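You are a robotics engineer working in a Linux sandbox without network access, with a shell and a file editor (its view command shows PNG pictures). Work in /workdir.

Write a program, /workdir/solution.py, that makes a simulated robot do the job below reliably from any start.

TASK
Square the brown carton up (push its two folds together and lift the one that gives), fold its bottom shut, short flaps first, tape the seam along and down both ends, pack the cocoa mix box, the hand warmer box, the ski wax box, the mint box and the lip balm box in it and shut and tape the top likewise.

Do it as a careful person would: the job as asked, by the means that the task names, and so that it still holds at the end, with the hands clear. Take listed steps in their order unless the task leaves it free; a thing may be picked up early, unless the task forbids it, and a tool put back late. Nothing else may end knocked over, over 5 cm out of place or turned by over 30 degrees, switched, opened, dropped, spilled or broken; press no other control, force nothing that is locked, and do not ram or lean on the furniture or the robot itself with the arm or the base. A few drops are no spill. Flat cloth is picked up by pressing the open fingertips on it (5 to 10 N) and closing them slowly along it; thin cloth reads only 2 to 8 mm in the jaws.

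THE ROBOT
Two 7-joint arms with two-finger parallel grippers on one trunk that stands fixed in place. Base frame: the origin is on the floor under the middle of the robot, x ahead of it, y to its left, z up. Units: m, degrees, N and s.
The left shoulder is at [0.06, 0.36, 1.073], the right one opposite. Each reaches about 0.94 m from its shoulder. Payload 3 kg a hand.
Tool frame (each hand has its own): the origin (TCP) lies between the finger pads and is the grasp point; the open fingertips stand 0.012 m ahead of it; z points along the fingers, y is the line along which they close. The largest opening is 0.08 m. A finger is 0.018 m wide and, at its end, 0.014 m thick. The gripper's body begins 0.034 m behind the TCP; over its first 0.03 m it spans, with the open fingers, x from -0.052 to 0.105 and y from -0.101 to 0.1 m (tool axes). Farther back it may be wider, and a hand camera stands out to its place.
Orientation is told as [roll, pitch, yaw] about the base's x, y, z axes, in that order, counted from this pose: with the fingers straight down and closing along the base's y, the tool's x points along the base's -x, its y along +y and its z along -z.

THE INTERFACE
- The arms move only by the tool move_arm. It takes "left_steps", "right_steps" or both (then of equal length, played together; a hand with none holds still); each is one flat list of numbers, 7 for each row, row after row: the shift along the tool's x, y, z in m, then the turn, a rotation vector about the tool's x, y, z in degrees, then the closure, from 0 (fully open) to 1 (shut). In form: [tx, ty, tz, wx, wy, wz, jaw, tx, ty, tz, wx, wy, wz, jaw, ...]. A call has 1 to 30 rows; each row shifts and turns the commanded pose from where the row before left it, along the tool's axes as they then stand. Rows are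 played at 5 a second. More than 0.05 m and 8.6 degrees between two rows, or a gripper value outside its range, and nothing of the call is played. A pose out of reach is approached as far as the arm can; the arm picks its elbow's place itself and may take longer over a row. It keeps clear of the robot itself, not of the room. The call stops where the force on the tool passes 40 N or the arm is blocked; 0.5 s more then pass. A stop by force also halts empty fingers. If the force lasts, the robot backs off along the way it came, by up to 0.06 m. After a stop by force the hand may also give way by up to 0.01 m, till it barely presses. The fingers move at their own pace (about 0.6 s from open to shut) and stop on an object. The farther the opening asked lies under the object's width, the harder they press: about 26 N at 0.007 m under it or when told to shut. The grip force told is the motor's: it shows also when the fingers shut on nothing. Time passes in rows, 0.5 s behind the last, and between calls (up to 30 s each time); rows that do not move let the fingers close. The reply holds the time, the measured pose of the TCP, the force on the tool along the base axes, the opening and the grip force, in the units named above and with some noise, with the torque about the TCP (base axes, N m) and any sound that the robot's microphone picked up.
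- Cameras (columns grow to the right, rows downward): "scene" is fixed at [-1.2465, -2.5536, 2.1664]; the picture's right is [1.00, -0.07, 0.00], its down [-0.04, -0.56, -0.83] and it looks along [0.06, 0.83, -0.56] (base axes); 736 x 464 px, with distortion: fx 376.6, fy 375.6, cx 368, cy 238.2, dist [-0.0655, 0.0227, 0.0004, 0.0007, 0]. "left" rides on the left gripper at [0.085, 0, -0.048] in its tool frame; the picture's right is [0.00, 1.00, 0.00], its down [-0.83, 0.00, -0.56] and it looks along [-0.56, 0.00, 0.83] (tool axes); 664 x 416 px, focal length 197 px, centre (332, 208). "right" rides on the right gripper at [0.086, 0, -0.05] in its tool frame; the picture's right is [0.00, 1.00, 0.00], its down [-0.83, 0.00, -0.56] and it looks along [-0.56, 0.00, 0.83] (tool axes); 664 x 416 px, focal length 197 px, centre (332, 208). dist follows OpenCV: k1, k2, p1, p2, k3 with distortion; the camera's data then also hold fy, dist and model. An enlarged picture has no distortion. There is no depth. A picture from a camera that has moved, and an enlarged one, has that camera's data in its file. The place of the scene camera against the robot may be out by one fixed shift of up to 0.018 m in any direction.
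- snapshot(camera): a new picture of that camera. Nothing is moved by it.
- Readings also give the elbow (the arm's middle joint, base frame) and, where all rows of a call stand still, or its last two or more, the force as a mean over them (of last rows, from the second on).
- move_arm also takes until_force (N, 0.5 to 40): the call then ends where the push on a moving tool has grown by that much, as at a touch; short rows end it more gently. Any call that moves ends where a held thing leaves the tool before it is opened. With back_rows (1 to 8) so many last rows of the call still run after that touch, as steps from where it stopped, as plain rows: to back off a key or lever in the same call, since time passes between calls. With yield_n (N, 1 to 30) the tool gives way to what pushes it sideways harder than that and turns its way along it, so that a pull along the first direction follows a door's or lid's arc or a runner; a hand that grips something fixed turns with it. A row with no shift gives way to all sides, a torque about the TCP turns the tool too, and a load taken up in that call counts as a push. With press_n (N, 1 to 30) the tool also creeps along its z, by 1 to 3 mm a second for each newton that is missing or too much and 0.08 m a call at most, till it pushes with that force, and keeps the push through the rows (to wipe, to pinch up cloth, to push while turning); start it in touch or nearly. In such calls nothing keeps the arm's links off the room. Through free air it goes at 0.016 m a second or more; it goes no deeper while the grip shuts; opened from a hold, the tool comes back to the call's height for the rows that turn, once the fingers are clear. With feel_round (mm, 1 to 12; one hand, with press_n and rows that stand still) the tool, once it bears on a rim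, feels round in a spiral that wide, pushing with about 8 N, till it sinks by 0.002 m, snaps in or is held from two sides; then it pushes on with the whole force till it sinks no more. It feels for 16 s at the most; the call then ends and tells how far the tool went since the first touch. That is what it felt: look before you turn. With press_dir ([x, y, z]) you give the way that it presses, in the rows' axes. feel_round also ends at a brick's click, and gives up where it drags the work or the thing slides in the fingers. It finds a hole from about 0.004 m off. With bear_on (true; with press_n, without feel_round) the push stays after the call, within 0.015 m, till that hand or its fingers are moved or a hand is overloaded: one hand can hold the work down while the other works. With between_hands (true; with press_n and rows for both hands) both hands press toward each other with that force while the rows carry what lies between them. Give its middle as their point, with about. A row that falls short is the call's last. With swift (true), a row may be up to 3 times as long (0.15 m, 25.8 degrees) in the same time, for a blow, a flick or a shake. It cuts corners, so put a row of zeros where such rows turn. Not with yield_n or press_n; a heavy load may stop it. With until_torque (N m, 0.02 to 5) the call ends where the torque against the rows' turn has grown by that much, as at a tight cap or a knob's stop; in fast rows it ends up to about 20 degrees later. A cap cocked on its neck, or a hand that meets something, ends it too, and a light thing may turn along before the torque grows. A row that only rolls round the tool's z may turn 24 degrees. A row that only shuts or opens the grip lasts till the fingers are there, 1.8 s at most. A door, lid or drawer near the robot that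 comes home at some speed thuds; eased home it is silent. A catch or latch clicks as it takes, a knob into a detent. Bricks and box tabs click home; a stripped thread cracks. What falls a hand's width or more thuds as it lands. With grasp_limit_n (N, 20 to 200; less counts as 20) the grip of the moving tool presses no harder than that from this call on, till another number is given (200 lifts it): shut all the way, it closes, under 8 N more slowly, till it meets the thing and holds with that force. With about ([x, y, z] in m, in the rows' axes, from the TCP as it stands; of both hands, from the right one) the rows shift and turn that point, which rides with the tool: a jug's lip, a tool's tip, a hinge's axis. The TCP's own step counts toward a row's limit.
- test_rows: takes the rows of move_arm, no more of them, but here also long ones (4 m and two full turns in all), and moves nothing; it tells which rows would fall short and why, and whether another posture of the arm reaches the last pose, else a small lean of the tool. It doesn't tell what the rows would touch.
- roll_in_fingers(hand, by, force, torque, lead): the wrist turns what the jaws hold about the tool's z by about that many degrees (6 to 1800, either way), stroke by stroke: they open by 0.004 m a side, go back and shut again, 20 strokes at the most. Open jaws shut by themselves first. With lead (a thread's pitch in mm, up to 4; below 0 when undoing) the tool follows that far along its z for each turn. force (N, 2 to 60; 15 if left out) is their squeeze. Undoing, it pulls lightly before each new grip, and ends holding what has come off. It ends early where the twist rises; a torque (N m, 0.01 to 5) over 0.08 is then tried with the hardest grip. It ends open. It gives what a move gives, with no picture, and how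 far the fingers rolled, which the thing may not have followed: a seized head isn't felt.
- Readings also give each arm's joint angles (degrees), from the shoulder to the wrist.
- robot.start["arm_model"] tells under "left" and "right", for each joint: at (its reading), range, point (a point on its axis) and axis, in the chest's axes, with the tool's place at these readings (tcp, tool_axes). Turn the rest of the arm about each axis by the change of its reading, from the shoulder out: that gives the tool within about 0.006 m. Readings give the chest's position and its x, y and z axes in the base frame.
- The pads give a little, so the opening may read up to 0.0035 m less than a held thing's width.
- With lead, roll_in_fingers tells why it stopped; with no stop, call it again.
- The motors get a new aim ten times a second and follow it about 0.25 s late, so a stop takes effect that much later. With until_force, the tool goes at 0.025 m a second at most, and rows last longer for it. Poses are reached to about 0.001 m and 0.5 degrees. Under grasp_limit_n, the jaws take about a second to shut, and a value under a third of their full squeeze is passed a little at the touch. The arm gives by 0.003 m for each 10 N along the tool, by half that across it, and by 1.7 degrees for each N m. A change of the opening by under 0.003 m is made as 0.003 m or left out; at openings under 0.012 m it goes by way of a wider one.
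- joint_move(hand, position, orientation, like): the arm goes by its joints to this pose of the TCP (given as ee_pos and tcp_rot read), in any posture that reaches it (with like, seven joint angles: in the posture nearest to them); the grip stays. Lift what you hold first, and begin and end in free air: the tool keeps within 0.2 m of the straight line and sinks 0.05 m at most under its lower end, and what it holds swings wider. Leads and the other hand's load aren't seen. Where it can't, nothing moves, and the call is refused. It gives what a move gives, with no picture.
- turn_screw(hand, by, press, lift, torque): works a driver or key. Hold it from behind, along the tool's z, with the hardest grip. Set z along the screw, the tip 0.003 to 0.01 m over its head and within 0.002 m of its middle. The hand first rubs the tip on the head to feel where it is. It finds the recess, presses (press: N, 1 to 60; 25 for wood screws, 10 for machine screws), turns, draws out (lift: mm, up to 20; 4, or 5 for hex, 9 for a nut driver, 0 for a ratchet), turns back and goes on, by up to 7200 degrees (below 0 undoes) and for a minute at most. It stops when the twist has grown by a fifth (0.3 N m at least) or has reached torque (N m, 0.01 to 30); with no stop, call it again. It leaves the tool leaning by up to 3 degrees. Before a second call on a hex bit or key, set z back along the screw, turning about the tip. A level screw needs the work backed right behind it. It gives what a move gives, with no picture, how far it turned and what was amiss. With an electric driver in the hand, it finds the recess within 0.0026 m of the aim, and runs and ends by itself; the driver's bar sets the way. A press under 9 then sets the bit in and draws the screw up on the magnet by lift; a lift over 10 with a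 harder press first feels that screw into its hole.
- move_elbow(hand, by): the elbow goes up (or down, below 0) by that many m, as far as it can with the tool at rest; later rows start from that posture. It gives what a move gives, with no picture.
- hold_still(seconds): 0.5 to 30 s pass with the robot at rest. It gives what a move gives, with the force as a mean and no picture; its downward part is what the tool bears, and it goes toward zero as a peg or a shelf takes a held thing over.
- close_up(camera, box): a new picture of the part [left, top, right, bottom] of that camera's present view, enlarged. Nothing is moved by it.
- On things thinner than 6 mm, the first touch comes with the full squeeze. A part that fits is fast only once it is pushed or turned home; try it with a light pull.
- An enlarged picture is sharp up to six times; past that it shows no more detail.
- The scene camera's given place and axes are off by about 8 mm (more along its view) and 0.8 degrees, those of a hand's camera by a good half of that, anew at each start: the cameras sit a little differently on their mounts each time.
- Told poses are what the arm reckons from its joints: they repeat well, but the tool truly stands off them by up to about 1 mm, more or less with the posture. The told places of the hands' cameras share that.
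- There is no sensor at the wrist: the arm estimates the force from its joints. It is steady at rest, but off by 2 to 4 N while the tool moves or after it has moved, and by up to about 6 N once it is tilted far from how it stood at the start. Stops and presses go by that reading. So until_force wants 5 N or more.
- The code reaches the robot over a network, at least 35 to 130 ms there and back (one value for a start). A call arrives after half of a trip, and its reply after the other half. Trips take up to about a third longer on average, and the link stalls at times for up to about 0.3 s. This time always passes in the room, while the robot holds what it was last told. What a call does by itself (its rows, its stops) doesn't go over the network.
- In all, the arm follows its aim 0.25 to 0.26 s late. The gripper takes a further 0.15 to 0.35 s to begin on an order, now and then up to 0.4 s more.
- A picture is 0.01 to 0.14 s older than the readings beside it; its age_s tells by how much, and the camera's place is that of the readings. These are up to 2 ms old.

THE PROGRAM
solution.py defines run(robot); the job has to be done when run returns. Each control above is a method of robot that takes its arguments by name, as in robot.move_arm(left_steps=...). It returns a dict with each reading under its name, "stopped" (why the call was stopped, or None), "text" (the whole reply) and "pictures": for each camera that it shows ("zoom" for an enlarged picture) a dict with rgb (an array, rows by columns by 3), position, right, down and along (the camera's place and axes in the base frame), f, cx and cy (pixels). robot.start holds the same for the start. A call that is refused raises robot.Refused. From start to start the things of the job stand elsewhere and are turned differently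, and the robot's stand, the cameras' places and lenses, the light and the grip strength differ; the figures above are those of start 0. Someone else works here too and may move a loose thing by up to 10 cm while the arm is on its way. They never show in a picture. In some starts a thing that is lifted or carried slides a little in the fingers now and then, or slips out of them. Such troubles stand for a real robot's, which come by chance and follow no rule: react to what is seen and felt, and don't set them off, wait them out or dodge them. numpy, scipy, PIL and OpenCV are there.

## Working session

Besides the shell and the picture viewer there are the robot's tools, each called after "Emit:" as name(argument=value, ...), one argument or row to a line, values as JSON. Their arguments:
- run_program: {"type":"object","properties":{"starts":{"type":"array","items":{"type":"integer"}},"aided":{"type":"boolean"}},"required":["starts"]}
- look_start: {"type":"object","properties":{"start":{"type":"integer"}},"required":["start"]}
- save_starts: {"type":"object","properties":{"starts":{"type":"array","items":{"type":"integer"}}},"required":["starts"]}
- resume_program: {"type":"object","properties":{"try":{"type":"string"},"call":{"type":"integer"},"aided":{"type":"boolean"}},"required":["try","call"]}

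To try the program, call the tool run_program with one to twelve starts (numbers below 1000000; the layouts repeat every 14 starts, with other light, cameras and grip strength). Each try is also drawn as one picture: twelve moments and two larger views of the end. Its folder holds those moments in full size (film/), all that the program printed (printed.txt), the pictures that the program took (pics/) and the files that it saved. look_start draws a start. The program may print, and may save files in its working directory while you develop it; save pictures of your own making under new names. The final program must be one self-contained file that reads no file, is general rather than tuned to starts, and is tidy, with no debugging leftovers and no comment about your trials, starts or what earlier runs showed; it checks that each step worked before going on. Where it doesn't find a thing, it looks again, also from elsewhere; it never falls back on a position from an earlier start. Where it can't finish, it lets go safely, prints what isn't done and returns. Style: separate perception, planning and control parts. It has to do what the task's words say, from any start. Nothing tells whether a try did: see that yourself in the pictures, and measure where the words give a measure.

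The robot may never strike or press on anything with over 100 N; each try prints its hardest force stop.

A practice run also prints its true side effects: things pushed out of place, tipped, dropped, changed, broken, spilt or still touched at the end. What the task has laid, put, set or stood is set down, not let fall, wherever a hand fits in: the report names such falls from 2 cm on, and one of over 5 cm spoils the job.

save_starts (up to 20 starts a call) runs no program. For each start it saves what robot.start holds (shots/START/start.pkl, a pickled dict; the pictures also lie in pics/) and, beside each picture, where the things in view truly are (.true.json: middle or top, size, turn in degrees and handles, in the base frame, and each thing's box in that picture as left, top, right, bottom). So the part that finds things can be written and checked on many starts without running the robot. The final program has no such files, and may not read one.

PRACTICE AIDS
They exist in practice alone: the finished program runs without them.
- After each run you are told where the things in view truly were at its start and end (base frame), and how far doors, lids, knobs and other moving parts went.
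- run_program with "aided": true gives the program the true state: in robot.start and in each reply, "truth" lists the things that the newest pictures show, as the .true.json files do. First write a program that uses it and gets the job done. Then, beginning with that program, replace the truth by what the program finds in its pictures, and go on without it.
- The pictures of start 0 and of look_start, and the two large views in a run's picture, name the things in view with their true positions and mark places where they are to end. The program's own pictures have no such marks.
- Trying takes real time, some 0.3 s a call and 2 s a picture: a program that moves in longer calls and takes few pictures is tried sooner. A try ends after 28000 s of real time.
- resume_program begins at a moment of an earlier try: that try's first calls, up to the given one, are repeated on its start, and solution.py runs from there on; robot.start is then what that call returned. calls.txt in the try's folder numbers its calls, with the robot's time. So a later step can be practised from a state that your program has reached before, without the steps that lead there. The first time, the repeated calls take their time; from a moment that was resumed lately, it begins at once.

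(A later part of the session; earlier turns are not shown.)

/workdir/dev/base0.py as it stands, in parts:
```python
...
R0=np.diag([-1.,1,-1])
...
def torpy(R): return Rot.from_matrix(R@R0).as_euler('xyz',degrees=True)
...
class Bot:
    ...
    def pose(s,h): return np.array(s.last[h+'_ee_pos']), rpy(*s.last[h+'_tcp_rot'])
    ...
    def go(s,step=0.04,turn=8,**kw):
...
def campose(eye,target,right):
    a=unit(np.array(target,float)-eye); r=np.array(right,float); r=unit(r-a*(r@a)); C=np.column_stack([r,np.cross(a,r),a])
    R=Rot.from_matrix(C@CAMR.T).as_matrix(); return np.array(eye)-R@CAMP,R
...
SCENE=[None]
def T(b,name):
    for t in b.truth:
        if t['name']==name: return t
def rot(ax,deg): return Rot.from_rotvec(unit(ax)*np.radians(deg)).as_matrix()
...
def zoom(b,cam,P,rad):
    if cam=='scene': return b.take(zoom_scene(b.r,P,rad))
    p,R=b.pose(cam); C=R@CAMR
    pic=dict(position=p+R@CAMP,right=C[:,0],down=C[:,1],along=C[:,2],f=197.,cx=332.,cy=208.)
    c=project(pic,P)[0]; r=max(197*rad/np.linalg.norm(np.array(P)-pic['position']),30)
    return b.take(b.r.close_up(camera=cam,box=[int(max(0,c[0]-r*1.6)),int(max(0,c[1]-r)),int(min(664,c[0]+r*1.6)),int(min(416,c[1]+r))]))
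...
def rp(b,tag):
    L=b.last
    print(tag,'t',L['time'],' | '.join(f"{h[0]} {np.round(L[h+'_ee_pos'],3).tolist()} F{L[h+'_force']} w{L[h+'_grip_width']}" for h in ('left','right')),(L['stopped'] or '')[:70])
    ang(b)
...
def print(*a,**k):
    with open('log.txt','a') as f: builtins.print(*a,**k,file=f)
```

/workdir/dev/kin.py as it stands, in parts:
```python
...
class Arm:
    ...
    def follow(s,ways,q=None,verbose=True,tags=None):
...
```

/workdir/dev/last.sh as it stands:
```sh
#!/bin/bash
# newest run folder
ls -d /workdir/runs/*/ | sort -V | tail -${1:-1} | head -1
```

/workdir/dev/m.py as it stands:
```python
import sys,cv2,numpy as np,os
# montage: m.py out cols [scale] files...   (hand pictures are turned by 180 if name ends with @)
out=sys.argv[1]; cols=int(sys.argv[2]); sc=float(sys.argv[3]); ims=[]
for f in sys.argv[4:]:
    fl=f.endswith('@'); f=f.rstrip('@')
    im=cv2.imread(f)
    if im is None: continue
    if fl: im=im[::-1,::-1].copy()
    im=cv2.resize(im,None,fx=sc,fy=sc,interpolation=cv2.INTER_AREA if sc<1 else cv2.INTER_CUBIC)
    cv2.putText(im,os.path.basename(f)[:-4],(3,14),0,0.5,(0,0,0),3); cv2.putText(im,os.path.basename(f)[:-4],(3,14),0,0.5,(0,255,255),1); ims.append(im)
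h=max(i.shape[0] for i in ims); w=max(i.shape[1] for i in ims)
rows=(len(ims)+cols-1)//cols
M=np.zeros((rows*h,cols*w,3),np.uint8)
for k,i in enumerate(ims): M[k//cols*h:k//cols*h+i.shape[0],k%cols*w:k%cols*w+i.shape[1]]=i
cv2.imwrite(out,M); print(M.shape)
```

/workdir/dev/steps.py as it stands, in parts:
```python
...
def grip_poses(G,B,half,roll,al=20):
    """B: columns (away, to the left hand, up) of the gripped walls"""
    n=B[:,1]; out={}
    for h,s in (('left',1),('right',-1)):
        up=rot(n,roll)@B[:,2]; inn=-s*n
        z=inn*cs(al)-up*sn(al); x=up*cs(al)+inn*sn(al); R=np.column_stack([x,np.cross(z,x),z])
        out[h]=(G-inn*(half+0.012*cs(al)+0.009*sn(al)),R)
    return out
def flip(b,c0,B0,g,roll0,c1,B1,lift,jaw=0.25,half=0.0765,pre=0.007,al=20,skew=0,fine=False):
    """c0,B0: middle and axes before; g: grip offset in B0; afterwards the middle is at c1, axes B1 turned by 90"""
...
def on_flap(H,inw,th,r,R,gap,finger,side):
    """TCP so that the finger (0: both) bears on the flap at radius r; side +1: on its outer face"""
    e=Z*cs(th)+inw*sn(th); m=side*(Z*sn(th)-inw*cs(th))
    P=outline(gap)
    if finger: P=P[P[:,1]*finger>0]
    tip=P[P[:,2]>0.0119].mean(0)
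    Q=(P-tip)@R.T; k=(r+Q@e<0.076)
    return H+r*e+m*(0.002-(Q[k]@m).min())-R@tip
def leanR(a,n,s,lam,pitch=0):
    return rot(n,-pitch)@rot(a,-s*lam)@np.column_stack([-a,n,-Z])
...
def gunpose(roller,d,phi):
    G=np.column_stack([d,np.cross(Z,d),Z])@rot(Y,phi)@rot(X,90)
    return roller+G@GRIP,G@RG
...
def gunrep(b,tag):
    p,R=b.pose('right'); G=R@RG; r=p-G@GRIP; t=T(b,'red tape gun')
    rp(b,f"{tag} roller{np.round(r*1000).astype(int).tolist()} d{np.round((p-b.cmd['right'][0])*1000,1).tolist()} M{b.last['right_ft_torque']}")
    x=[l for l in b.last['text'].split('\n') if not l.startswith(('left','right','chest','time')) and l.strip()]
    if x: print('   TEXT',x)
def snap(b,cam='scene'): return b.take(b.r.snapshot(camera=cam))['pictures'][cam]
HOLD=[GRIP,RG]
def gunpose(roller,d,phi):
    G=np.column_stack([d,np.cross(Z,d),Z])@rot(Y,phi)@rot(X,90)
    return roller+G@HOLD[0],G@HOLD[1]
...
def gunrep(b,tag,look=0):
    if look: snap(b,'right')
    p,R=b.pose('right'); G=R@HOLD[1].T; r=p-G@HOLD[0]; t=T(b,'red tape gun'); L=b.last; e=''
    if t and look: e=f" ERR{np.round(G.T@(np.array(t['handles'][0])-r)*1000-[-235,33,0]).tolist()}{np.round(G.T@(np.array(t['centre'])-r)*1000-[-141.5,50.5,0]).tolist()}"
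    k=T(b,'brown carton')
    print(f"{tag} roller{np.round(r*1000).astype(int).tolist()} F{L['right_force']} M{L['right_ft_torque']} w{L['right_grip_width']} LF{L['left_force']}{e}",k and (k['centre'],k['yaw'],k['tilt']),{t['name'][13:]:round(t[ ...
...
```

View /workdir/runs/033_start5/pics/194_zoom.png

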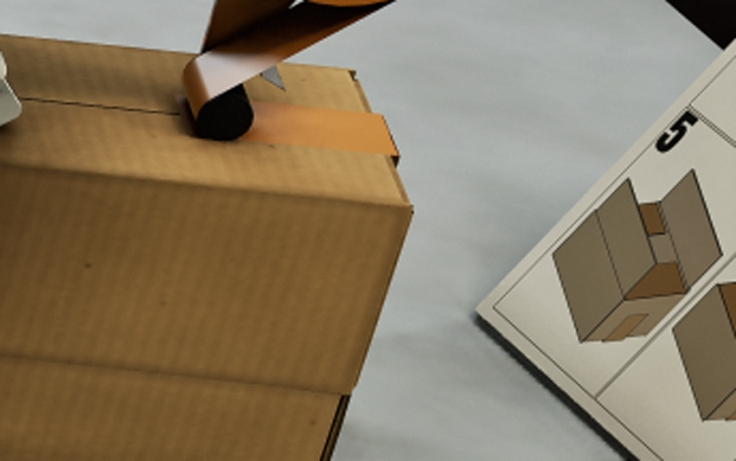

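View /workdir/start0/pics/000_scene.png

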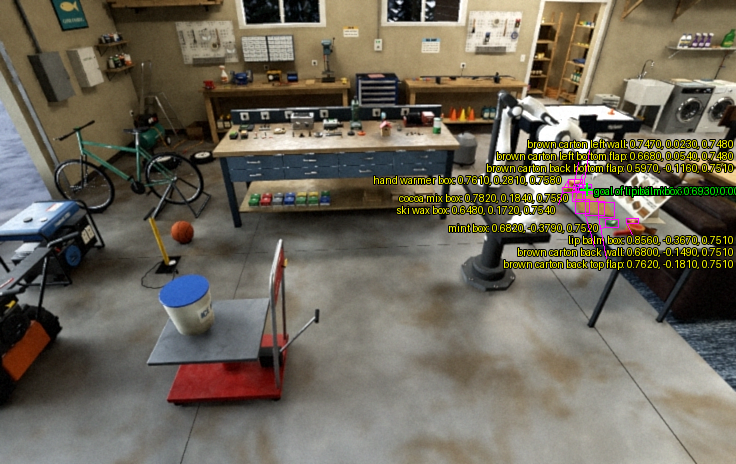

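```bash
cd /workdir; cat >> dev/steps.py <<'E'
def side_hold(b,c,a,along=0.0,deep=0.009):
    n=np.cross(Z,a); R=leanR(a,n,1,55); H=c+along*a+0.077*n+0.051*Z
    p=on_flap(H,-n,90,0.022,R,0.0,0,1); p0,R0=b.pose('left')
    b.go(left=(p0+0.04*Z-0.01*a,),step=0.01); rp(b,'fork up')
    b.go(left=[(p0+0.05*Z+0.12*n,None,1.),(p+0.04*Z+0.05*n,R),(p+0.015*Z,)]); b.go(left=(p-deep*Z,),step=0.005); rp(b,'side hold')
E
cat dev/base0.py dev/steps.py - > solution.py <<'E'
def run(robot):
    b=Bot(robot); SCENE[0]=snap(b); c=np.array([0.6635,-0.062,0.866]); a=rot(Z,-15)@X
    HOLD[:]=[np.array([-0.1787,0.0323,-0.0121]),rot(Y,-10)@RG]
    far=c+0.1135*a+0.053*Z; near=c-0.1135*a+0.053*Z
    O=[far]
    def to(s,h,phi,step=0.005,look=0): b.go(right=gunpose(O[0]+s*a+(h+0.003)*Z,a,phi),step=step,turn=6); gunrep(b,f'{s} {h} {phi}',look)
    to(-0.09,0.008,75)
    side_hold(b,c,a); zoom(b,'scene',c,0.25)
    O[0]=near
    for s,phi in ((0.10,72),(0.06,65),(0.03,58),(0.01,52)): to(s,0.008,phi,0.01)
    zoom(b,'scene',near,0.12)
    for s,h,phi in ((0,0.009,48),(-0.006,0.008,44),(-0.010,0.003,40),(-0.010,-0.004,36),(-0.007,-0.012,33),(-0.006,-0.02,30)): to(s,h,phi)
    zoom(b,'scene',near,0.12)
    for h in (-0.03,-0.04,-0.05): to(-0.006,h,30)
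    zoom(b,'scene',near,0.12)
    for phi in (40,46,52,58): to(-0.006,-0.05,phi); 
    zoom(b,'scene',near,0.12)
E
```

```text
(no output)
```

Emit:
resume_program(
  try="033_start5",
  call=161,
  aided=true,
)

```text
start 5: the program ran to its end; ended at 252 s after 27 calls; force stops 0; side effects: parcel front bottom is still touched; parcel gun is still touched; picture: runs/034_start5/film.png
truly, at the start (base frame, m): brown carton middle [0.722, -0.046, 0.742], turned -89.0 degrees; cocoa mix box middle [0.803, 0.141, 0.758], turned 126.0 degrees; brown carton inside top [0.678, -0.047, 0.818], turned -89.0 degrees; hand warmer box middle [0.748, 0.326, 0.758], turned 120.0 degrees; ski wax box middle [0.673, 0.176, 0.754], turned -122.0 degrees; mint box middle [0.762, -0.386, 0.752], turned -169.0 degrees; lip balm box middle [0.857, -0.359, 0.751], turned 71.0 degrees; brown carton back bottom flap middle [0.637, -0.198, 0.751], turned to 0.0 degrees (shut 90.0, open 0.0); brown carton back wall middle [0.725, -0.196, 0.751], turned to 178.0 degrees (shut 90.0, open 0.0); brown carton back top flap middle [0.814, -0.194, 0.751], turned to 0.0 degrees (shut 90.0, open 0.0); brown carton front bottom flap middle [0.634, -0.048, 0.742], turned to 0.0 degrees (shut 90.0, open 0.0); brown carton left bottom flap middle [0.637, -0.013, 0.748], turned to 0.0 degrees (shut 90.0, open 0.0); brown carton left wall middle [0.722, -0.011, 0.748], turned to 2.0 degrees (shut 90.0, open 0.0); brown carton left top flap middle [0.807, -0.01, 0.748], turned to 0.0 degrees (shut 90.0, open 0.0); brown carton front top flap middle [0.811, -0.045, 0.742], turned to 0.0 degrees (shut 90.0, open 0.0); red tape gun middle [0.712, -0.542, 0.769], turned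 4.0 degrees
truly, at the end (base frame, m): brown carton middle [0.684, 0.012, 0.866], turned 165.0 degrees; brown carton inside top [0.664, -0.062, 0.911], turned 165.0 degrees; hand warmer box middle [0.748, 0.326, 0.758], turned 120.0 degrees; ski wax box middle [0.673, 0.176, 0.754], turned -122.0 degrees; mint box middle [0.762, -0.386, 0.752], turned -169.0 degrees; lip balm box middle [0.857, -0.359, 0.751], turned 71.0 degrees; brown carton front bottom flap middle [0.674, -0.025, 0.917], turned to 90.3 degrees (shut 90.0, open 0.0); red tape gun middle [0.513, -0.023, 1.015], turned -16.0 degrees; brown carton right bottom flap middle [0.593, -0.043, 0.913], turned to 90.0 degrees (shut 90.0, open 0.0); brown carton back bottom flap middle [0.654, -0.099, 0.917], turned to 90.3 degrees (shut 90.0, open 0.0); brown carton right wall middle [0.556, -0.034, 0.866], turned to 89.7 degrees (shut 90.0, open 0.0); brown carton front top flap middle [0.683, 0.012, 0.778], turned to 0.8 degrees (shut 90.0, open 0.0); brown carton back wall middle [0.644, -0.136, 0.866], turned to 90.3 degrees (shut 90.0, open 0.0); brown carton right top flap middle [0.556, -0.034, 0.782], turned to 0.1 degrees (shut 90.0, open 0.0); brown carton back top flap middle [0.644, -0.135, 0.778], turned to 1.3 degrees (shut 90.0, open 0.0); leaflet middle [1.041, -0.146, 0.873], turned -88.0 degrees
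truly, parts that move: brown carton back bottom flap turns from 90 (shut) to 0 (open) degrees: 0 at the start, 0 to 90.3 on the way, 90.3 at the end; brown carton back wall turns from 90 (shut) to 0 (open) degrees: 178 at the start, 90.2 to 178 on the way, 90.3 at the end; brown carton back top flap turns from 90 (shut) to 0 (open) degrees: 0 at the start, 0 to 1.6 on the way, 1.3 at the end; brown carton front bottom flap turns from 90 (shut) to 0 (open) degrees: 0 at the start, 0 to 90.3 on the way, 90.3 at the end; brown carton left bottom flap turns from 90 (shut) to 0 (open) degrees: 0 at the start, 0 to 90 on the way, 90 at the end; brown carton left wall turns from 90 (shut) to 0 (open) degrees: 2 at the start, 2 to 89.8 on the way, 89.7 at the end; brown carton left top flap turns from 90 (shut) to 0 (open) degrees: 0 at the start, 0 to 0 on the way, 0 at the end; brown carton front top flap turns from 90 (shut) to 0 (open) degrees: 0 at the start, 0 to 0.8 on the way, 0.8 at the end
```

```bash
cd /workdir; P=$(dev/last.sh); cut -c1-220 $P/log.txt; python3 dev/m.py v/a.png 3 0.7 $P/pics/*zoom.png
```

```text
-0.09 0.008 75 roller[689, -69, 933] F[5.0, -1.9, 9.0] M[0.12, -0.24, 0.25] w0.022 LF[-2.5, -0.3, 17.1] ([0.683, 0.012, 0.866], 165.0, 90) {} 
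fork up | l[581,-42,965] F[-2,0,0] r[675,-52,1114] F[5,-2,9] bB90 bT1 fB90 l wall90 lB90 rB90 ([0.683, 0.012, 0.866], 165.0, 90) 
side hold | l[680,2,933] F[-7,0,31] r[674,-52,1114] F[3,-2,9] bB90 fB90 l wall90 lB90 rB90 ([0.683, 0.012, 0.866], 165.0, 90) 
   SOUND heard: rip
0.1 0.008 72 roller[653, -59, 933] F[3.5, -3.4, 8.7] M[0.14, -0.28, 0.19] w0.022 LF[-7.0, 0.2, 30.7] ([0.683, 0.012, 0.866], 165.0, 90) {} 
   SOUND heard: rip
0.06 0.008 65 roller[613, -49, 933] F[2.8, -2.2, 5.1] M[-0.06, -0.32, 0.0] w0.022 LF[-6.7, 0.1, 30.6] ([0.683, 0.012, 0.866], 165.0, 90) {} 
   SOUND heard: rip
0.03 0.008 58 roller[584, -41, 932] F[3.1, -3.0, 3.3] M[-0.08, -0.22, 0.22] w0.022 LF[-6.4, 0.2, 30.9] ([0.683, 0.012, 0.866], 165.0, 90) {} 
   SOUND heard: rip
0.01 0.008 52 roller[564, -36, 932] F[3.0, -2.3, 1.8] M[0.07, -0.35, 0.17] w0.022 LF[-6.9, 0.8, 31.2] ([0.683, 0.012, 0.866], 165.0, 90) {} 
0 0.009 48 roller[551, -32, 929] F[1.9, -3.5, -5.7] M[0.34, 0.51, 0.1] w0.022 LF[-7.1, 0.9, 31.4] ([0.683, 0.012, 0.866], 165.0, 90) {} 
-0.006 0.008 44 roller[545, -30, 928] F[2.2, -2.9, -5.6] M[0.34, 0.24, 0.07] w0.022 LF[-7.4, 1.0, 31.6] ([0.683, 0.012, 0.866], 165.0, 90) {} 
-0.01 0.003 40 roller[542, -29, 924] F[1.9, -1.5, -5.4] M[0.21, 0.38, 0.04] w0.022 LF[-6.7, 0.3, 31.1] ([0.683, 0.012, 0.866], 165.0, 90) {} 
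-0.01 -0.004 36 roller[541, -29, 917] F[2.2, -0.1, -5.3] M[0.23, 0.45, 0.29] w0.022 LF[-6.9, 0.5, 31.4] ([0.683, 0.012, 0.866], 165.0, 90) {} 
   SOUND heard: rip
-0.007 -0.012 33 roller[542, -29, 906] F[0.2, 0.0, -5.0] M[0.35, 0.74, 0.18] w0.022 LF[-6.5, 0.0, 31.2] ([0.684, 0.012, 0.866], 165.0, 90) {} 
   SOUND heard: rip
-0.006 -0.02 30 roller[543, -28, 899] F[-0.8, -1.4, -5.6] M[0.28, 0.92, 0.25] w0.022 LF[-6.3, 0.2, 30.8] ([0.684, 0.012, 0.866], 165.0, 90) {} 
-0.006 -0.03 30 roller[543, -29, 890] F[-0.3, -1.1, -5.2] M[0.44, 0.79, 0.29] w0.022 LF[-6.6, 0.5, 31.2] ([0.684, 0.012, 0.866], 165.0, 90) {} 
   SOUND heard: rip
-0.006 -0.04 30 roller[543, -29, 879] F[-2.6, -0.1, -5.3] M[0.34, 0.82, -0.13] w0.022 LF[-6.5, 0.3, 31.3] ([0.684, 0.012, 0.866], 165.0, 90) {} 
-0.006 -0.05 30 roller[543, -29, 870] F[0.0, -1.5, -5.8] M[0.35, 0.68, 0.03] w0.022 LF[-6.7, 0.6, 31.4] ([0.684, 0.012, 0.866], 165.0, 90) {} 
-0.006 -0.05 40 roller[544, -30, 870] F[-0.5, -2.3, -5.0] M[0.35, 0.62, 0.08] w0.022 LF[-6.9, 2.6, 29.4] ([0.684, 0.012, 0.866], 165.0, 90) {} 
-0.006 -0.05 46 roller[545, -30, 870] F[-0.3, -1.2, -4.6] M[0.42, 0.62, 0.13] w0.022 LF[-6.7, 2.1, 29.4] ([0.684, 0.012, 0.866], 165.0, 90) {} 
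   SOUND heard: snap
-0.006 -0.05 52 roller[542, -30, 870] F[-2.9, -1.8, -6.4] M[0.47, 1.01, 0.09] w0.022 LF[-6.5, 2.2, 29.3] ([0.684, 0.012, 0.866], 165.0, 90) {} 
-0.006 -0.05 58 roller[543, -29, 871] F[-6.4, 0.0, 0.0] M[0.34, 1.01, 0.03] w0.0224 LF[-5.8, 2.4, 29.2] ([0.684, 0.012, 0.866], 165.0, 90) {} 
(646, 1545, 3)
```

View /workdir/v/a.png

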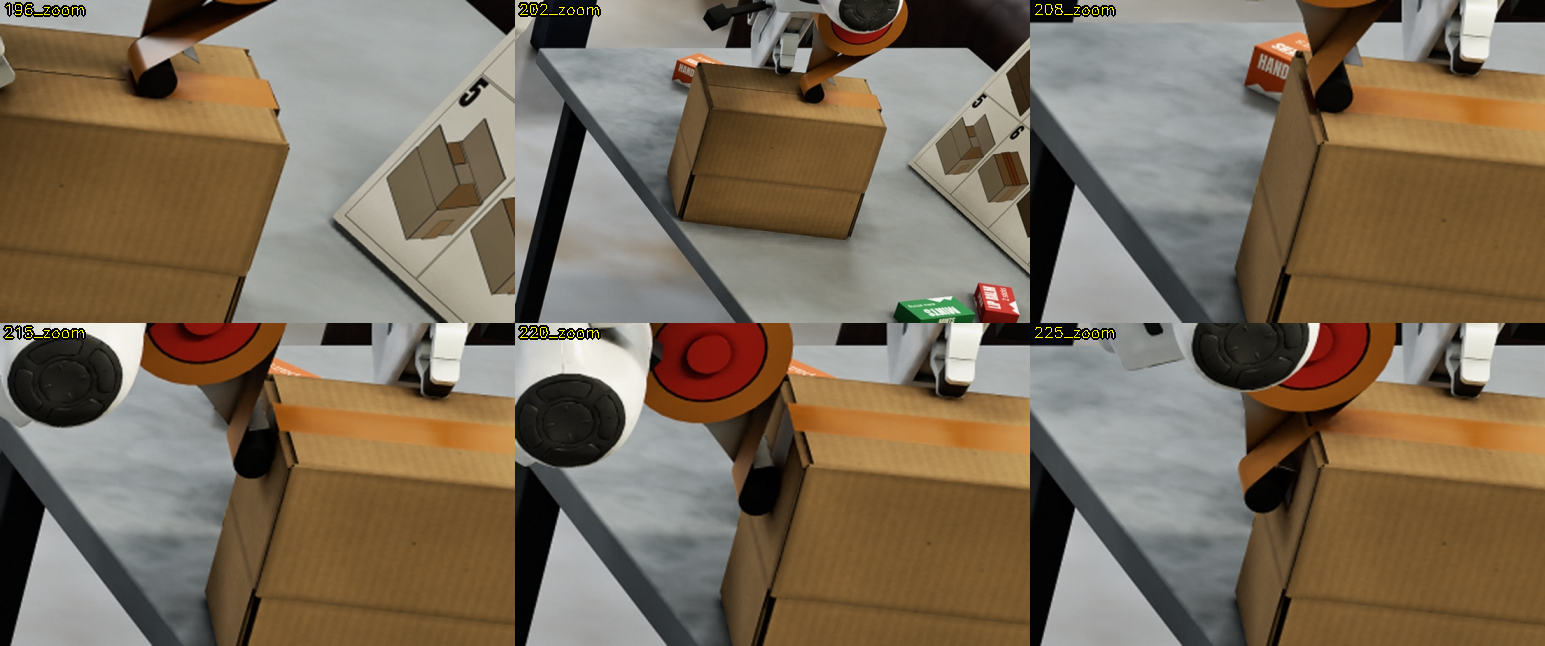

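```bash
cd /workdir; tail -8 runs/034_start5/calls.txt; cat dev/base0.py dev/steps.py - > solution.py <<'E'
def run(robot):
    b=Bot(robot); SCENE[0]=snap(b); c=np.array([0.6635,-0.062,0.866]); a=rot(Z,-15)@X; n=np.cross(Z,a)
    HOLD[:]=[np.array([-0.1787,0.0323,-0.0121]),rot(Y,-10)@RG]
    far=c+0.1135*a+0.053*Z; near=c-0.1135*a+0.053*Z
    O=[near]
    def to(s,h,phi,step=0.005,look=0): b.go(right=gunpose(O[0]+s*a+(h+0.003)*Z,a,phi),step=step,turn=6); gunrep(b,f'{s} {h} {phi}',look)
    to(-0.02,-0.05,52); zoom(b,'scene',near,0.1); to(-0.05,-0.05,52,0.01); zoom(b,'scene',near,0.1)
    to(-0.05,0.05,52,0.03)
    b.go(right=(b.cmd['right'][0]-0.25*n+0.05*Z,),left=(b.cmd['left'][0]+0.08*Z,))
    zoom(b,'scene',near,0.1); zoom(b,'scene',c,0.15)
    p,R=campose(near-0.15*a+0.10*Z,near-0.03*Z,n)
    print(p,torpy(R))
    b.go(left=(p+0.1*Z,R,0.)); b.go(left=(p,)); snap(b,'left'); zoom(b,'left',near-0.02*Z,0.07)
    for t in b.truth: print(t)
E
```

```text
181 243.8 s move_arm
182 244.9 s move_arm
183 245.0 s close_up
184 247.0 s move_arm
185 249.1 s move_arm
186 250.4 s move_arm
187 251.8 s move_arm
188 251.8 s close_up
```

Emit:
resume_program(
  try="034_start5",
  call=186,
  aided=true,
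)

```text
start 5: the program ran to its end; ended at 260 s after 13 calls; force stops 0; side effects: parcel gun is still touched; picture: runs/035_start5/film.png
truly, at the start (base frame, m): brown carton middle [0.722, -0.046, 0.742], turned -89.0 degrees; cocoa mix box middle [0.803, 0.141, 0.758], turned 126.0 degrees; brown carton inside top [0.678, -0.047, 0.818], turned -89.0 degrees; hand warmer box middle [0.748, 0.326, 0.758], turned 120.0 degrees; ski wax box middle [0.673, 0.176, 0.754], turned -122.0 degrees; mint box middle [0.762, -0.386, 0.752], turned -169.0 degrees; lip balm box middle [0.857, -0.359, 0.751], turned 71.0 degrees; brown carton back bottom flap middle [0.637, -0.198, 0.751], turned to 0.0 degrees (shut 90.0, open 0.0); brown carton back wall middle [0.725, -0.196, 0.751], turned to 178.0 degrees (shut 90.0, open 0.0); brown carton back top flap middle [0.814, -0.194, 0.751], turned to 0.0 degrees (shut 90.0, open 0.0); brown carton front bottom flap middle [0.634, -0.048, 0.742], turned to 0.0 degrees (shut 90.0, open 0.0); brown carton left bottom flap middle [0.637, -0.013, 0.748], turned to 0.0 degrees (shut 90.0, open 0.0); brown carton left wall middle [0.722, -0.011, 0.748], turned to 2.0 degrees (shut 90.0, open 0.0); brown carton left top flap middle [0.807, -0.01, 0.748], turned to 0.0 degrees (shut 90.0, open 0.0); brown carton front top flap middle [0.811, -0.045, 0.742], turned to 0.0 degrees (shut 90.0, open 0.0); red tape gun middle [0.712, -0.542, 0.769], turned 4.0 degrees
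truly, at the end (base frame, m): brown carton middle [0.684, 0.012, 0.866], turned 165.0 degrees; cocoa mix box middle [0.803, 0.141, 0.758], turned 126.0 degrees; brown carton inside top [0.664, -0.062, 0.911], turned 165.0 degrees; hand warmer box middle [0.748, 0.326, 0.758], turned 120.0 degrees; ski wax box middle [0.673, 0.176, 0.754], turned -122.0 degrees; mint box middle [0.762, -0.386, 0.752], turned -169.0 degrees; lip balm box middle [0.857, -0.359, 0.751], turned 71.0 degrees; red tape gun middle [0.397, -0.25, 1.161], turned -16.0 degrees; brown carton right bottom flap middle [0.593, -0.043, 0.913], turned to 90.0 degrees (shut 90.0, open 0.0); brown carton right wall middle [0.556, -0.034, 0.866], turned to 89.7 degrees (shut 90.0, open 0.0); brown carton back bottom flap middle [0.654, -0.099, 0.917], turned to 90.3 degrees (shut 90.0, open 0.0); brown carton front bottom flap middle [0.674, -0.025, 0.917], turned to 90.3 degrees (shut 90.0, open 0.0); brown carton right top flap middle [0.556, -0.034, 0.782], turned to 0.1 degrees (shut 90.0, open 0.0); brown carton back wall middle [0.644, -0.136, 0.866], turned to 90.3 degrees (shut 90.0, open 0.0); brown carton back top flap middle [0.644, -0.135, 0.778], turned to 1.4 degrees (shut 90.0, open 0.0); brown carton front top flap middle [0.684, 0.012, 0.778], turned to 0.8 degrees (shut 90.0, open 0.0)
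truly, parts that move: brown carton back bottom flap turns from 90 (shut) to 0 (open) degrees: 0 at the start, 0 to 90.3 on the way, 90.3 at the end; brown carton back wall turns from 90 (shut) to 0 (open) degrees: 178 at the start, 90.2 to 178 on the way, 90.3 at the end; brown carton back top flap turns from 90 (shut) to 0 (open) degrees: 0 at the start, 0 to 1.6 on the way, 1.4 at the end; brown carton front bottom flap turns from 90 (shut) to 0 (open) degrees: 0 at the start, 0 to 90.3 on the way, 90.3 at the end; brown carton left bottom flap turns from 90 (shut) to 0 (open) degrees: 0 at the start, 0 to 90 on the way, 90 at the end; brown carton left wall turns from 90 (shut) to 0 (open) degrees: 2 at the start, 2 to 89.7 on the way, 89.7 at the end; brown carton left top flap turns from 90 (shut) to 0 (open) degrees: 0 at the start, 0 to 0 on the way, 0 at the end; brown carton front top flap turns from 90 (shut) to 0 (open) degrees: 0 at the start, 0 to 0.8 on the way, 0.8 at the end
```

```bash
cd /workdir; P=$(dev/last.sh); cut -c1-320 $P/log.txt; python3 dev/m.py v/a.png 3 0.7 $(ls $P/pics/*zoom.png | tail -5) $P/pics/*left.png
```

```text
-0.02 -0.05 52 roller[538, -28, 874] F[1.7, -2.1, -4.3] M[0.24, 0.32, 0.06] w0.0224 LF[-7.3, 2.5, 29.6] ([0.684, 0.012, 0.866], 165.0, 90) {} 
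-0.05 -0.05 52 roller[510, -21, 873] F[1.4, -2.6, -4.9] M[0.15, 0.42, 0.13] w0.0224 LF[-5.6, 1.6, 29.1] ([0.684, 0.012, 0.866], 165.0, 90) {} 
-0.05 0.05 52 roller[508, -20, 973] F[2.6, -0.9, -6.8] M[0.49, 0.38, 0.07] w0.022 LF[-5.8, 1.1, 29.8] ([0.684, 0.012, 0.866], 165.0, 90) {} 
[ 0.50095293 -0.01844564  0.99361078] [ 6.36110936e-15 -1.48869732e+01 -1.50000000e+01]
{'name': 'brown carton', 'centre': [0.684, 0.012, 0.866], 'size': [0.22, 0.101, 0.004], 'yaw': 165.0, 'tilt': 90, 'foot_top_z': [0.816, 0.917]}
{'name': 'cocoa mix box', 'centre': [0.803, 0.141, 0.758], 'size': [0.105, 0.052, 0.036], 'yaw': 126.0, 'tilt': 0, 'foot_top_z': [0.74, 0.776]}
{'name': 'brown carton inside', 'top': [0.664, -0.062, 0.911], 'size': [0.208, 0.138], 'yaw': 165.0}
{'name': 'hand warmer box', 'centre': [0.748, 0.326, 0.758], 'size': [0.1, 0.052, 0.036], 'yaw': 120.0, 'tilt': 0, 'foot_top_z': [0.74, 0.776]}
{'name': 'ski wax box', 'centre': [0.673, 0.176, 0.754], 'size': [0.095, 0.045, 0.028], 'yaw': -122.0, 'tilt': 0, 'foot_top_z': [0.74, 0.768]}
{'name': 'mint box', 'centre': [0.762, -0.386, 0.752], 'size': [0.08, 0.046, 0.024], 'yaw': -169.0, 'tilt': 0, 'foot_top_z': [0.74, 0.764]}
{'name': 'lip balm box', 'centre': [0.857, -0.359, 0.751], 'size': [0.075, 0.04, 0.022], 'yaw': 71.0, 'tilt': 0, 'foot_top_z': [0.74, 0.762]}
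{'name': 'red tape gun', 'centre': [0.397, -0.25, 1.161], 'size': [0.307, 0.125, 0.058], 'yaw': -16.0, 'tilt': 90, 'foot_top_z': [1.001, 1.32], 'handles': [[0.328, -0.231, 1.224]]}
{'name': 'brown carton right bottom flap', 'centre': [0.593, -0.043, 0.913], 'handles': [[0.628, -0.028, 0.913]], 'moves': 'turns', 'axis': [0.26, 0.97, 0.0], 'pivot': [0.556, -0.034, 0.913], 'now': 90.0, 'shut_open': [90.0, 0.0]}
{'name': 'brown carton right wall', 'centre': [0.556, -0.034, 0.866], 'moves': 'turns', 'axis': [0.0, 0.0, 1.0], 'pivot': [0.577, 0.038, 0.866], 'now': 89.7, 'shut_open': [90.0, 0.0]}
{'name': 'brown carton back bottom flap', 'centre': [0.654, -0.099, 0.917], 'handles': [[0.627, -0.062, 0.917]], 'moves': 'turns', 'axis': [-0.97, 0.25, 0.0], 'pivot': [0.644, -0.136, 0.917], 'now': 90.3, 'shut_open': [90.0, 0.0]}
{'name': 'brown carton front bottom flap', 'centre': [0.674, -0.025, 0.917], 'handles': [[0.701, -0.063, 0.917]], 'moves': 'turns', 'axis': [0.97, -0.25, 0.0], 'pivot': [0.684, 0.012, 0.917], 'now': 90.3, 'shut_open': [90.0, 0.0]}
{'name': 'brown carton right top flap', 'centre': [0.556, -0.034, 0.782], 'handles': [[0.556, -0.034, 0.752]], 'moves': 'turns', 'axis': [-0.26, -0.97, 0.0], 'pivot': [0.556, -0.034, 0.82], 'now': 0.1, 'shut_open': [90.0, 0.0]}
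{'name': 'brown carton back wall', 'centre': [0.644, -0.136, 0.866], 'moves': 'turns', 'axis': [0.0, 0.0, 1.0], 'pivot': [0.538, -0.107, 0.866], 'now': 90.3, 'shut_open': [90.0, 0.0]}
{'name': 'brown carton back top flap', 'centre': [0.644, -0.135, 0.778], 'handles': [[0.645, -0.135, 0.748]], 'moves': 'turns', 'axis': [0.97, -0.25, 0.0], 'pivot': [0.644, -0.136, 0.816], 'now': 1.4, 'shut_open': [90.0, 0.0]}
{'name': 'brown carton front top flap', 'centre': [0.684, 0.012, 0.778], 'handles': [[0.683, 0.011, 0.748]], 'moves': 'turns', 'axis': [-0.97, 0.25, 0.0], 'pivot': [0.684, 0.012, 0.816], 'now': 0.8, 'shut_open': [90.0, 0.0]}
(646, 1545, 3)
```

View /workdir/v/a.png

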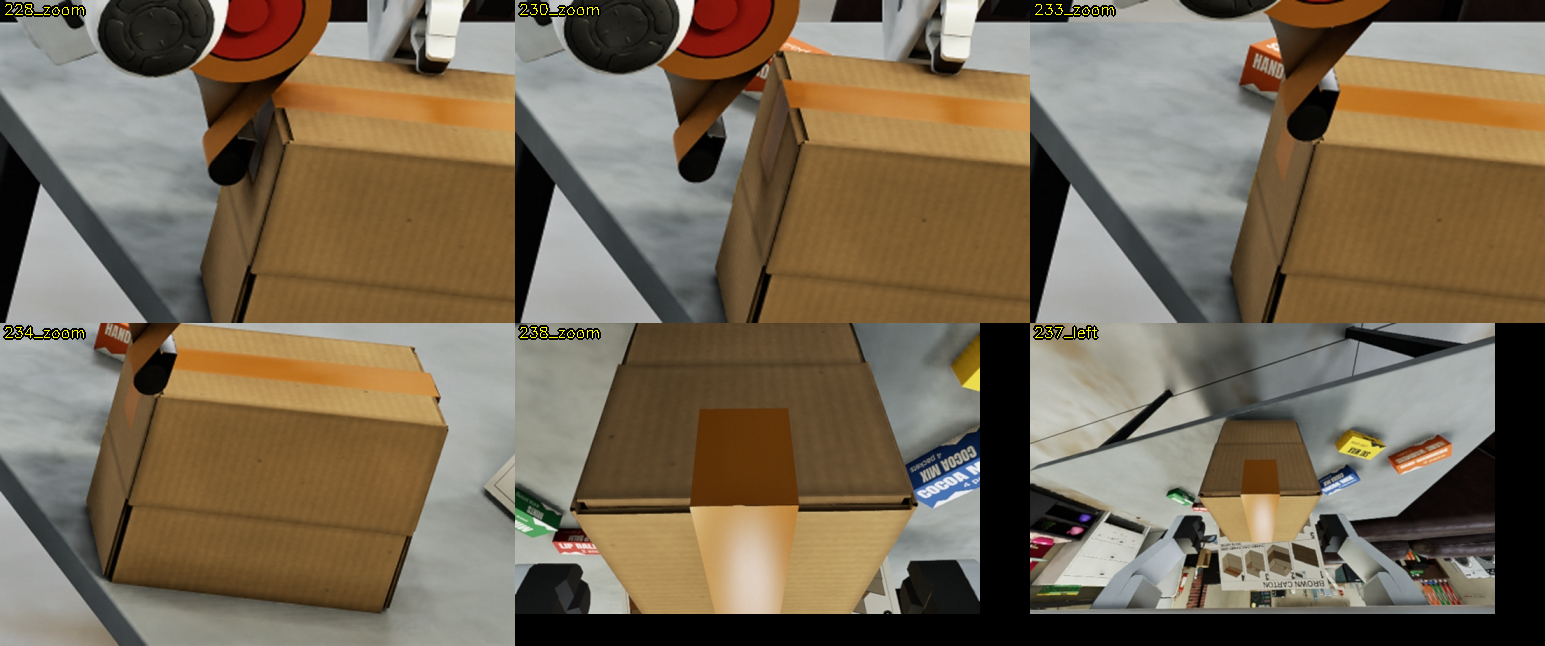

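```bash
cd /workdir; cat > /tmp/k1.py <<'E'
import sys; sys.path.insert(0,'/workdir/dev')
from kin import *
exec(open('/workdir/dev/steps.py').read())
c=np.array([0.66,-0.06,0.89]); B=rot(Z,-15)
for h,A in (('left',L),('right',Rt)):
    print(h)
    for rolls in ((0,-45,-85,-45,0,45,90,120),):
        W=[grip_poses(c,B,0.07,r,8)[h] for r in rolls]
        A.follow(W,tags=rolls)
E
python3 /tmp/k1.py; grep -h "spread" runs/02[2-6]*/log.txt | cut -c1-150 | head -30
```

```text
left
0 tcp [0.682 0.02  0.89 ] q [ 0. 54. 17. 84. 71. 78. 46.] err 0.000 margin 45 j2 wrist [0.672 0.226 0.98 ] elbow [0.362 0.335 1.195]
-45 tcp [0.682 0.02  0.89 ] q [-3. 53. 21. 89. 76. 73. -3.] err 0.000 margin 46 j2 wrist [0.655 0.227 0.975] elbow [0.359 0.347 1.203]
-85 tcp [0.682 0.02  0.89 ] q [ -6.  54.  24.  90.  79.  74. -45.] err 0.000 margin 45 j2 wrist [0.651 0.232 0.96 ] elbow [0.363 0.358 1.196]
-45 tcp [0.682 0.02  0.89 ] q [-3. 53. 20. 89. 76. 73. -3.] err 0.000 margin 46 j2 wrist [0.655 0.227 0.975] elbow [0.359 0.346 1.204]
0 tcp [0.682 0.02  0.89 ] q [-0. 54. 17. 84. 71. 78. 46.] err 0.000 margin 45 j2 wrist [0.672 0.226 0.98 ] elbow [0.362 0.336 1.195]
45 tcp [0.682 0.02  0.89 ] q [ 3. 58. 13. 77. 71. 87. 92.] err 0.000 margin 27 j7 wrist [0.692 0.23  0.97 ] elbow [0.369 0.325 1.173]
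90 tcp [0.682 0.02  0.89 ] q [ 15.  62.  -7.  71.  87. 102. 119.] err 0.091 margin 0 j7 wrist [0.704 0.236 0.951] elbow [0.369 0.286 1.15 ]
120 tcp [0.682 0.02  0.89 ] q [ 14.  63.  -5.  71.  89. 104. 119.] err 0.244 margin 0 j7 wrist [0.701 0.239 0.937] elbow [0.371 0.29  1.143]
right
0 tcp [ 0.638 -0.14   0.89 ] q [ -3.  33.   9. 120. 101.  70.  27.] err 0.000 margin 54 j4 wrist [ 0.55  -0.318  0.997] elbow [ 0.299 -0.361  1.296]
-45 tcp [ 0.638 -0.14   0.89 ] q [ -4.  32.  10. 122. 109.  69. -23.] err 0.000 margin 52 j4 wrist [ 0.537 -0.314  0.991] elbow [ 0.297 -0.363  1.298]
-85 tcp [ 0.638 -0.14   0.89 ] q [ -6.  34.  12. 123. 112.  74. -66.] err 0.000 margin 51 j4 wrist [ 0.531 -0.319  0.976] elbow [ 0.303 -0.369  1.291]
-45 tcp [ 0.638 -0.14   0.89 ] q [ -8.  32.  14. 122. 108.  68. -23.] err 0.000 margin 52 j4 wrist [ 0.537 -0.314  0.991] elbow [ 0.298 -0.373  1.297]
0 tcp [ 0.638 -0.14   0.89 ] q [ -9.  33.  15. 120.  99.  67.  26.] err 0.000 margin 54 j4 wrist [ 0.551 -0.318  0.997] elbow [ 0.3   -0.377  1.294]
45 tcp [ 0.638 -0.14   0.89 ] q [-11.  36.  16. 116.  93.  72.  73.] err 0.000 margin 46 j7 wrist [ 0.566 -0.329  0.988] elbow [ 0.31  -0.386  1.281]
90 tcp [ 0.638 -0.14   0.89 ] q [-13.  40.  17. 114.  91.  77. 117.] err 0.000 margin 2 j7 wrist [ 0.574 -0.341  0.969] elbow [ 0.322 -0.397  1.265]
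120 tcp [ 0.638 -0.14   0.89 ] q [-19.  43.  23. 113.  91.  77. 119.] err 0.135 margin 0 j7 wrist [ 0.572 -0.345  0.955] elbow [ 0.326 -0.417  1.253]
spread (5, 30, 0.105) t 84.4 l [0.67, 0.034, 1.008] F[-1.6, -1.1, 2.4] w0.0802 | r [0.669, -0.153, 1.01] F[2.8, -0.6, -0.2] w0.0802 
spread (5, 30, 0.055) t 86.3 l [0.67, 0.034, 0.958] F[-2.6, -0.7, 1.9] w0.0802 | r [0.669, -0.154, 0.959] F[1.0, -1.7, 0.3] w0.0802 
spread (0, 30, 0.055) t 87.2 l [0.67, 0.042, 0.958] F[-1.2, -2.6, 1.8] w0.0802 | r [0.669, -0.162, 0.959] F[1.8, -1.4, 0.0] w0.0802 
spread (-15, 30, 0.055) t 88.5 l [0.669, 0.063, 0.96] F[-1.4, -8.5, 0.3] w0.0802 | r [0.668, -0.182, 0.961] F[0.6, 4.2, -1.1] w0.0802 
spread (-30, 30, 0.055) t 89.6 l [0.668, 0.081, 0.955] F[-1.2, -10.0, -0.7] w0.0802 | r [0.668, -0.2, 0.956] F[2.0, 8.0, -1.2] w0.0802 
spread (-45, 25, 0.052) t 90.5 l [0.668, 0.093, 0.951] F[-1.3, -7.8, 2.4] w0.0802 | r [0.669, -0.212, 0.952] F[0.7, 6.9, 0.9] w0.0802 
spread (-60, 20, 0.05) t 91.5 l [0.668, 0.102, 0.945] F[-3.3, -7.8, 4.3] w0.0802 | r [0.669, -0.222, 0.946] F[1.1, 7.1, 2.6] w0.0802 
spread (-75, 10, 0.045) t 92.4 l [0.669, 0.108, 0.94] F[-2.6, -1.4, 6.5] w0.0802 | r [0.67, -0.228, 0.941] F[-2.5, -0.4, 4.1] w0.0802 
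spread (-90, 0, 0.04) t 93.4 l [0.67, 0.107, 0.934] F[-0.7, 1.8, 7.7] w0.0798 | r [0.67, -0.226, 0.936] F[-1.2, -3.1, 6.3] w0.0794 
spread (5, 30, 0.105) | l[679,31,1010] F[-3,-1,2] r[631,-148,1009] F[1,-3,-1] l wall90 ([0.674, 0.015, 0.866], 165.0, 90) 
spread (5, 30, 0.055) | l[678,30,959] F[-4,0,2] r[631,-148,959] F[2,-1,-1] l wall90 ([0.674, 0.015, 0.866], 165.0, 90) 
spread (0, 30, 0.055) | l[681,38,959] F[-2,0,2] r[629,-156,959] F[1,-1,-2] l wall90 ([0.674, 0.015, 0.866], 165.0, 90) 
spread (-15, 30, 0.055) | l[686,58,961] F[-4,-7,0] r[623,-176,962] F[2,2,-2] bB-12 fB-13 l wall90 ([0.673, 0.015, 0.869], 165.0, 90) 
spread (-30, 30, 0.055) | l[690,76,956] F[-3,-7,1] r[618,-195,956] F[3,5,-1] bB-28 fB-30 l wall90 ([0.671, 0.015, 0.87], 165.0, 90) 
spread (-45, 25, 0.052) | l[694,87,953] F[-4,-7,3] r[616,-205,952] F[2,5,1] bB-42 fB-40 l wall90 ([0.674, 0.016, 0.866], 165.0, 90) 
spread (-60, 20, 0.05) | l[697,96,947] F[-3,-7,5] r[613,-215,946] F[2,4,3] bB-57 fB-54 l wall90 ([0.674, 0.016, 0.866], 165.0, 90) 
spread (-75, 10, 0.045) | l[699,102,942] F[-4,0,8] r[612,-220,941] F[-1,-1,6] bB-71 fB-69 l wall90 ([0.674, 0.016, 0.866], 165.0, 90) 
spread (-90, 0, 0.04) | l[699,100,936] F[0,0,9] r[614,-218,935] F[-1,-2,6] bB-85 fB-83 l wall90 ([0.674, 0.016, 0.866], 165.0, 90) 
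spread (-105, 0, 0.04) | l[699,100,928] F[-1,2,10] r[614,-218,927] F[-2,-5,7] bB-95 fB-93 l wall90 ([0.674, 0.016, 0.866], 165.0, 90) 
spread (-120, 0, 0.04) | l[698,99,918] F[0,5,9] r[614,-216,918] F[-2,-5,7] bB-110 fB-109 l wall90 ([0.674, 0.016, 0.866], 165.0, 90) 
```

```bash
cd /workdir; cat >> dev/steps.py <<'E'
def put_gun(b):
    t=dict(centre=[0.712,-0.542,0.769],yaw=4.); G=rot(Z,t['yaw']); r=np.array(t['centre'])+G@[0.1415,-0.0505,0]
    p=r+G@HOLD[0]; R=G@HOLD[1]
    b.go(right=(p+0.3*Z,R)); b.go(right=(p+0.03*Z,)); gunrep(b,'over')
    b.go(right=(p-0.01*Z,),step=0.002,until_force=8); gunrep(b,'down')
    b.go(right=(None,None,0.4)); b.go(right=(p+0.05*Z,),step=0.015); b.go(right=(p+0.25*Z,)); snap(b,'right'); print(T(b,'red tape gun'))
E
cat dev/base0.py dev/steps.py - > solution.py <<'E'
def run(robot):
    b=Bot(robot); SCENE[0]=snap(b); c=np.array([0.6635,-0.062,0.866]); a=rot(Z,-15)@X; n=np.cross(Z,a)
    HOLD[:]=[np.array([-0.1787,0.0323,-0.0121]),rot(Y,-10)@RG]
    b.go(left=(np.array([0.6,0.25,1.05]),))
    put_gun(b)
    B=rot(Z,-15)
    P=grip_poses(c+0.1*Z,B,0.2,-45,8); b.go(**P)
    c1=np.array([0.675,-0.065,0.74+0.1135])
    flip(b,c,B,np.array([-0.035,0,0.012]),-45,c1,B,0.19,al=8)
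    c2=np.array([0.66,-0.06,0.74+0.055])
    P=grip_poses(c1+0.1*Z,B,0.2,-85,8); b.go(**P)
    flip(b,c1,B,np.array([-0.033,0,0.04]),-85,c2,B,0.19,al=10)
    zoom(b,'scene',c2,0.25)
    for t in b.truth: print(t)
E
```

```text
(no output)
```

Emit:
resume_program(
  try="035_start5",
  call=199,
  aided=true,
)

```text
start 5: the program ran to its end; ended at 324 s after 36 calls; force stops 0; side effects: none; picture: runs/036_start5/film.png
truly, at the start (base frame, m): brown carton middle [0.722, -0.046, 0.742], turned -89.0 degrees; cocoa mix box middle [0.803, 0.141, 0.758], turned 126.0 degrees; brown carton inside top [0.678, -0.047, 0.818], turned -89.0 degrees; hand warmer box middle [0.748, 0.326, 0.758], turned 120.0 degrees; ski wax box middle [0.673, 0.176, 0.754], turned -122.0 degrees; mint box middle [0.762, -0.386, 0.752], turned -169.0 degrees; lip balm box middle [0.857, -0.359, 0.751], turned 71.0 degrees; brown carton back bottom flap middle [0.637, -0.198, 0.751], turned to 0.0 degrees (shut 90.0, open 0.0); brown carton back wall middle [0.725, -0.196, 0.751], turned to 178.0 degrees (shut 90.0, open 0.0); brown carton back top flap middle [0.814, -0.194, 0.751], turned to 0.0 degrees (shut 90.0, open 0.0); brown carton front bottom flap middle [0.634, -0.048, 0.742], turned to 0.0 degrees (shut 90.0, open 0.0); brown carton left bottom flap middle [0.637, -0.013, 0.748], turned to 0.0 degrees (shut 90.0, open 0.0); brown carton left wall middle [0.722, -0.011, 0.748], turned to 2.0 degrees (shut 90.0, open 0.0); brown carton left top flap middle [0.807, -0.01, 0.748], turned to 0.0 degrees (shut 90.0, open 0.0); brown carton front top flap middle [0.811, -0.045, 0.742], turned to 0.0 degrees (shut 90.0, open 0.0); red tape gun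 middle [0.712, -0.542, 0.769], turned 4.0 degrees
truly, at the end (base frame, m): brown carton middle [0.68, 0.013, 0.792], turned -15.0 degrees; cocoa mix box middle [0.803, 0.141, 0.758], turned 126.0 degrees; hand warmer box middle [0.748, 0.326, 0.758], turned 120.0 degrees; mint box middle [0.762, -0.386, 0.752], turned -169.0 degrees; lip balm box middle [0.857, -0.359, 0.751], turned 71.0 degrees; brown carton back top flap middle [0.64, -0.135, 0.881], turned to 0.6 degrees (shut 90.0, open 0.0); brown carton front top flap middle [0.68, 0.013, 0.881], turned to 0.9 degrees (shut 90.0, open 0.0); brown carton back wall middle [0.64, -0.135, 0.792], turned to 90.3 degrees (shut 90.0, open 0.0); brown carton right top flap middle [0.768, -0.09, 0.877], turned to 0.1 degrees (shut 90.0, open 0.0); brown carton back bottom flap middle [0.65, -0.098, 0.742], turned to 90.2 degrees (shut 90.0, open 0.0); brown carton front bottom flap middle [0.67, -0.023, 0.742], turned to 90.2 degrees (shut 90.0, open 0.0); brown carton right wall middle [0.768, -0.09, 0.792], turned to 89.7 degrees (shut 90.0, open 0.0); brown carton right bottom flap middle [0.731, -0.08, 0.746], turned to 89.9 degrees (shut 90.0, open 0.0); brown carton left top flap middle [0.552, -0.032, 0.877], turned to 0.0 degrees (shut 90.0, open 0.0); brown carton left wall middle [0.552, -0.032, 0.792], turned to 89.7 degrees (shut 90.0, open 0.0); red tape gun middle [0.713, -0.542, 0.769], turned 4.0 degrees
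truly, parts that move: brown carton back bottom flap turns from 90 (shut) to 0 (open) degrees: 0 at the start, 0 to 90.3 on the way, 90.2 at the end; brown carton back wall turns from 90 (shut) to 0 (open) degrees: 178 at the start, 90.3 to 178 on the way, 90.3 at the end; brown carton back top flap turns from 90 (shut) to 0 (open) degrees: 0 at the start, 0 to 1.5 on the way, 0.6 at the end; brown carton front bottom flap turns from 90 (shut) to 0 (open) degrees: 0 at the start, 0 to 90.3 on the way, 90.2 at the end; brown carton left bottom flap turns from 90 (shut) to 0 (open) degrees: 0 at the start, 0 to 0 on the way, 0 at the end; brown carton left wall turns from 90 (shut) to 0 (open) degrees: 2 at the start, 2 to 89.8 on the way, 89.7 at the end; brown carton left top flap turns from 90 (shut) to 0 (open) degrees: 0 at the start, 0 to 0 on the way, 0 at the end; brown carton front top flap turns from 90 (shut) to 0 (open) degrees: 0 at the start, 0 to 0.9 on the way, 0.9 at the end
```

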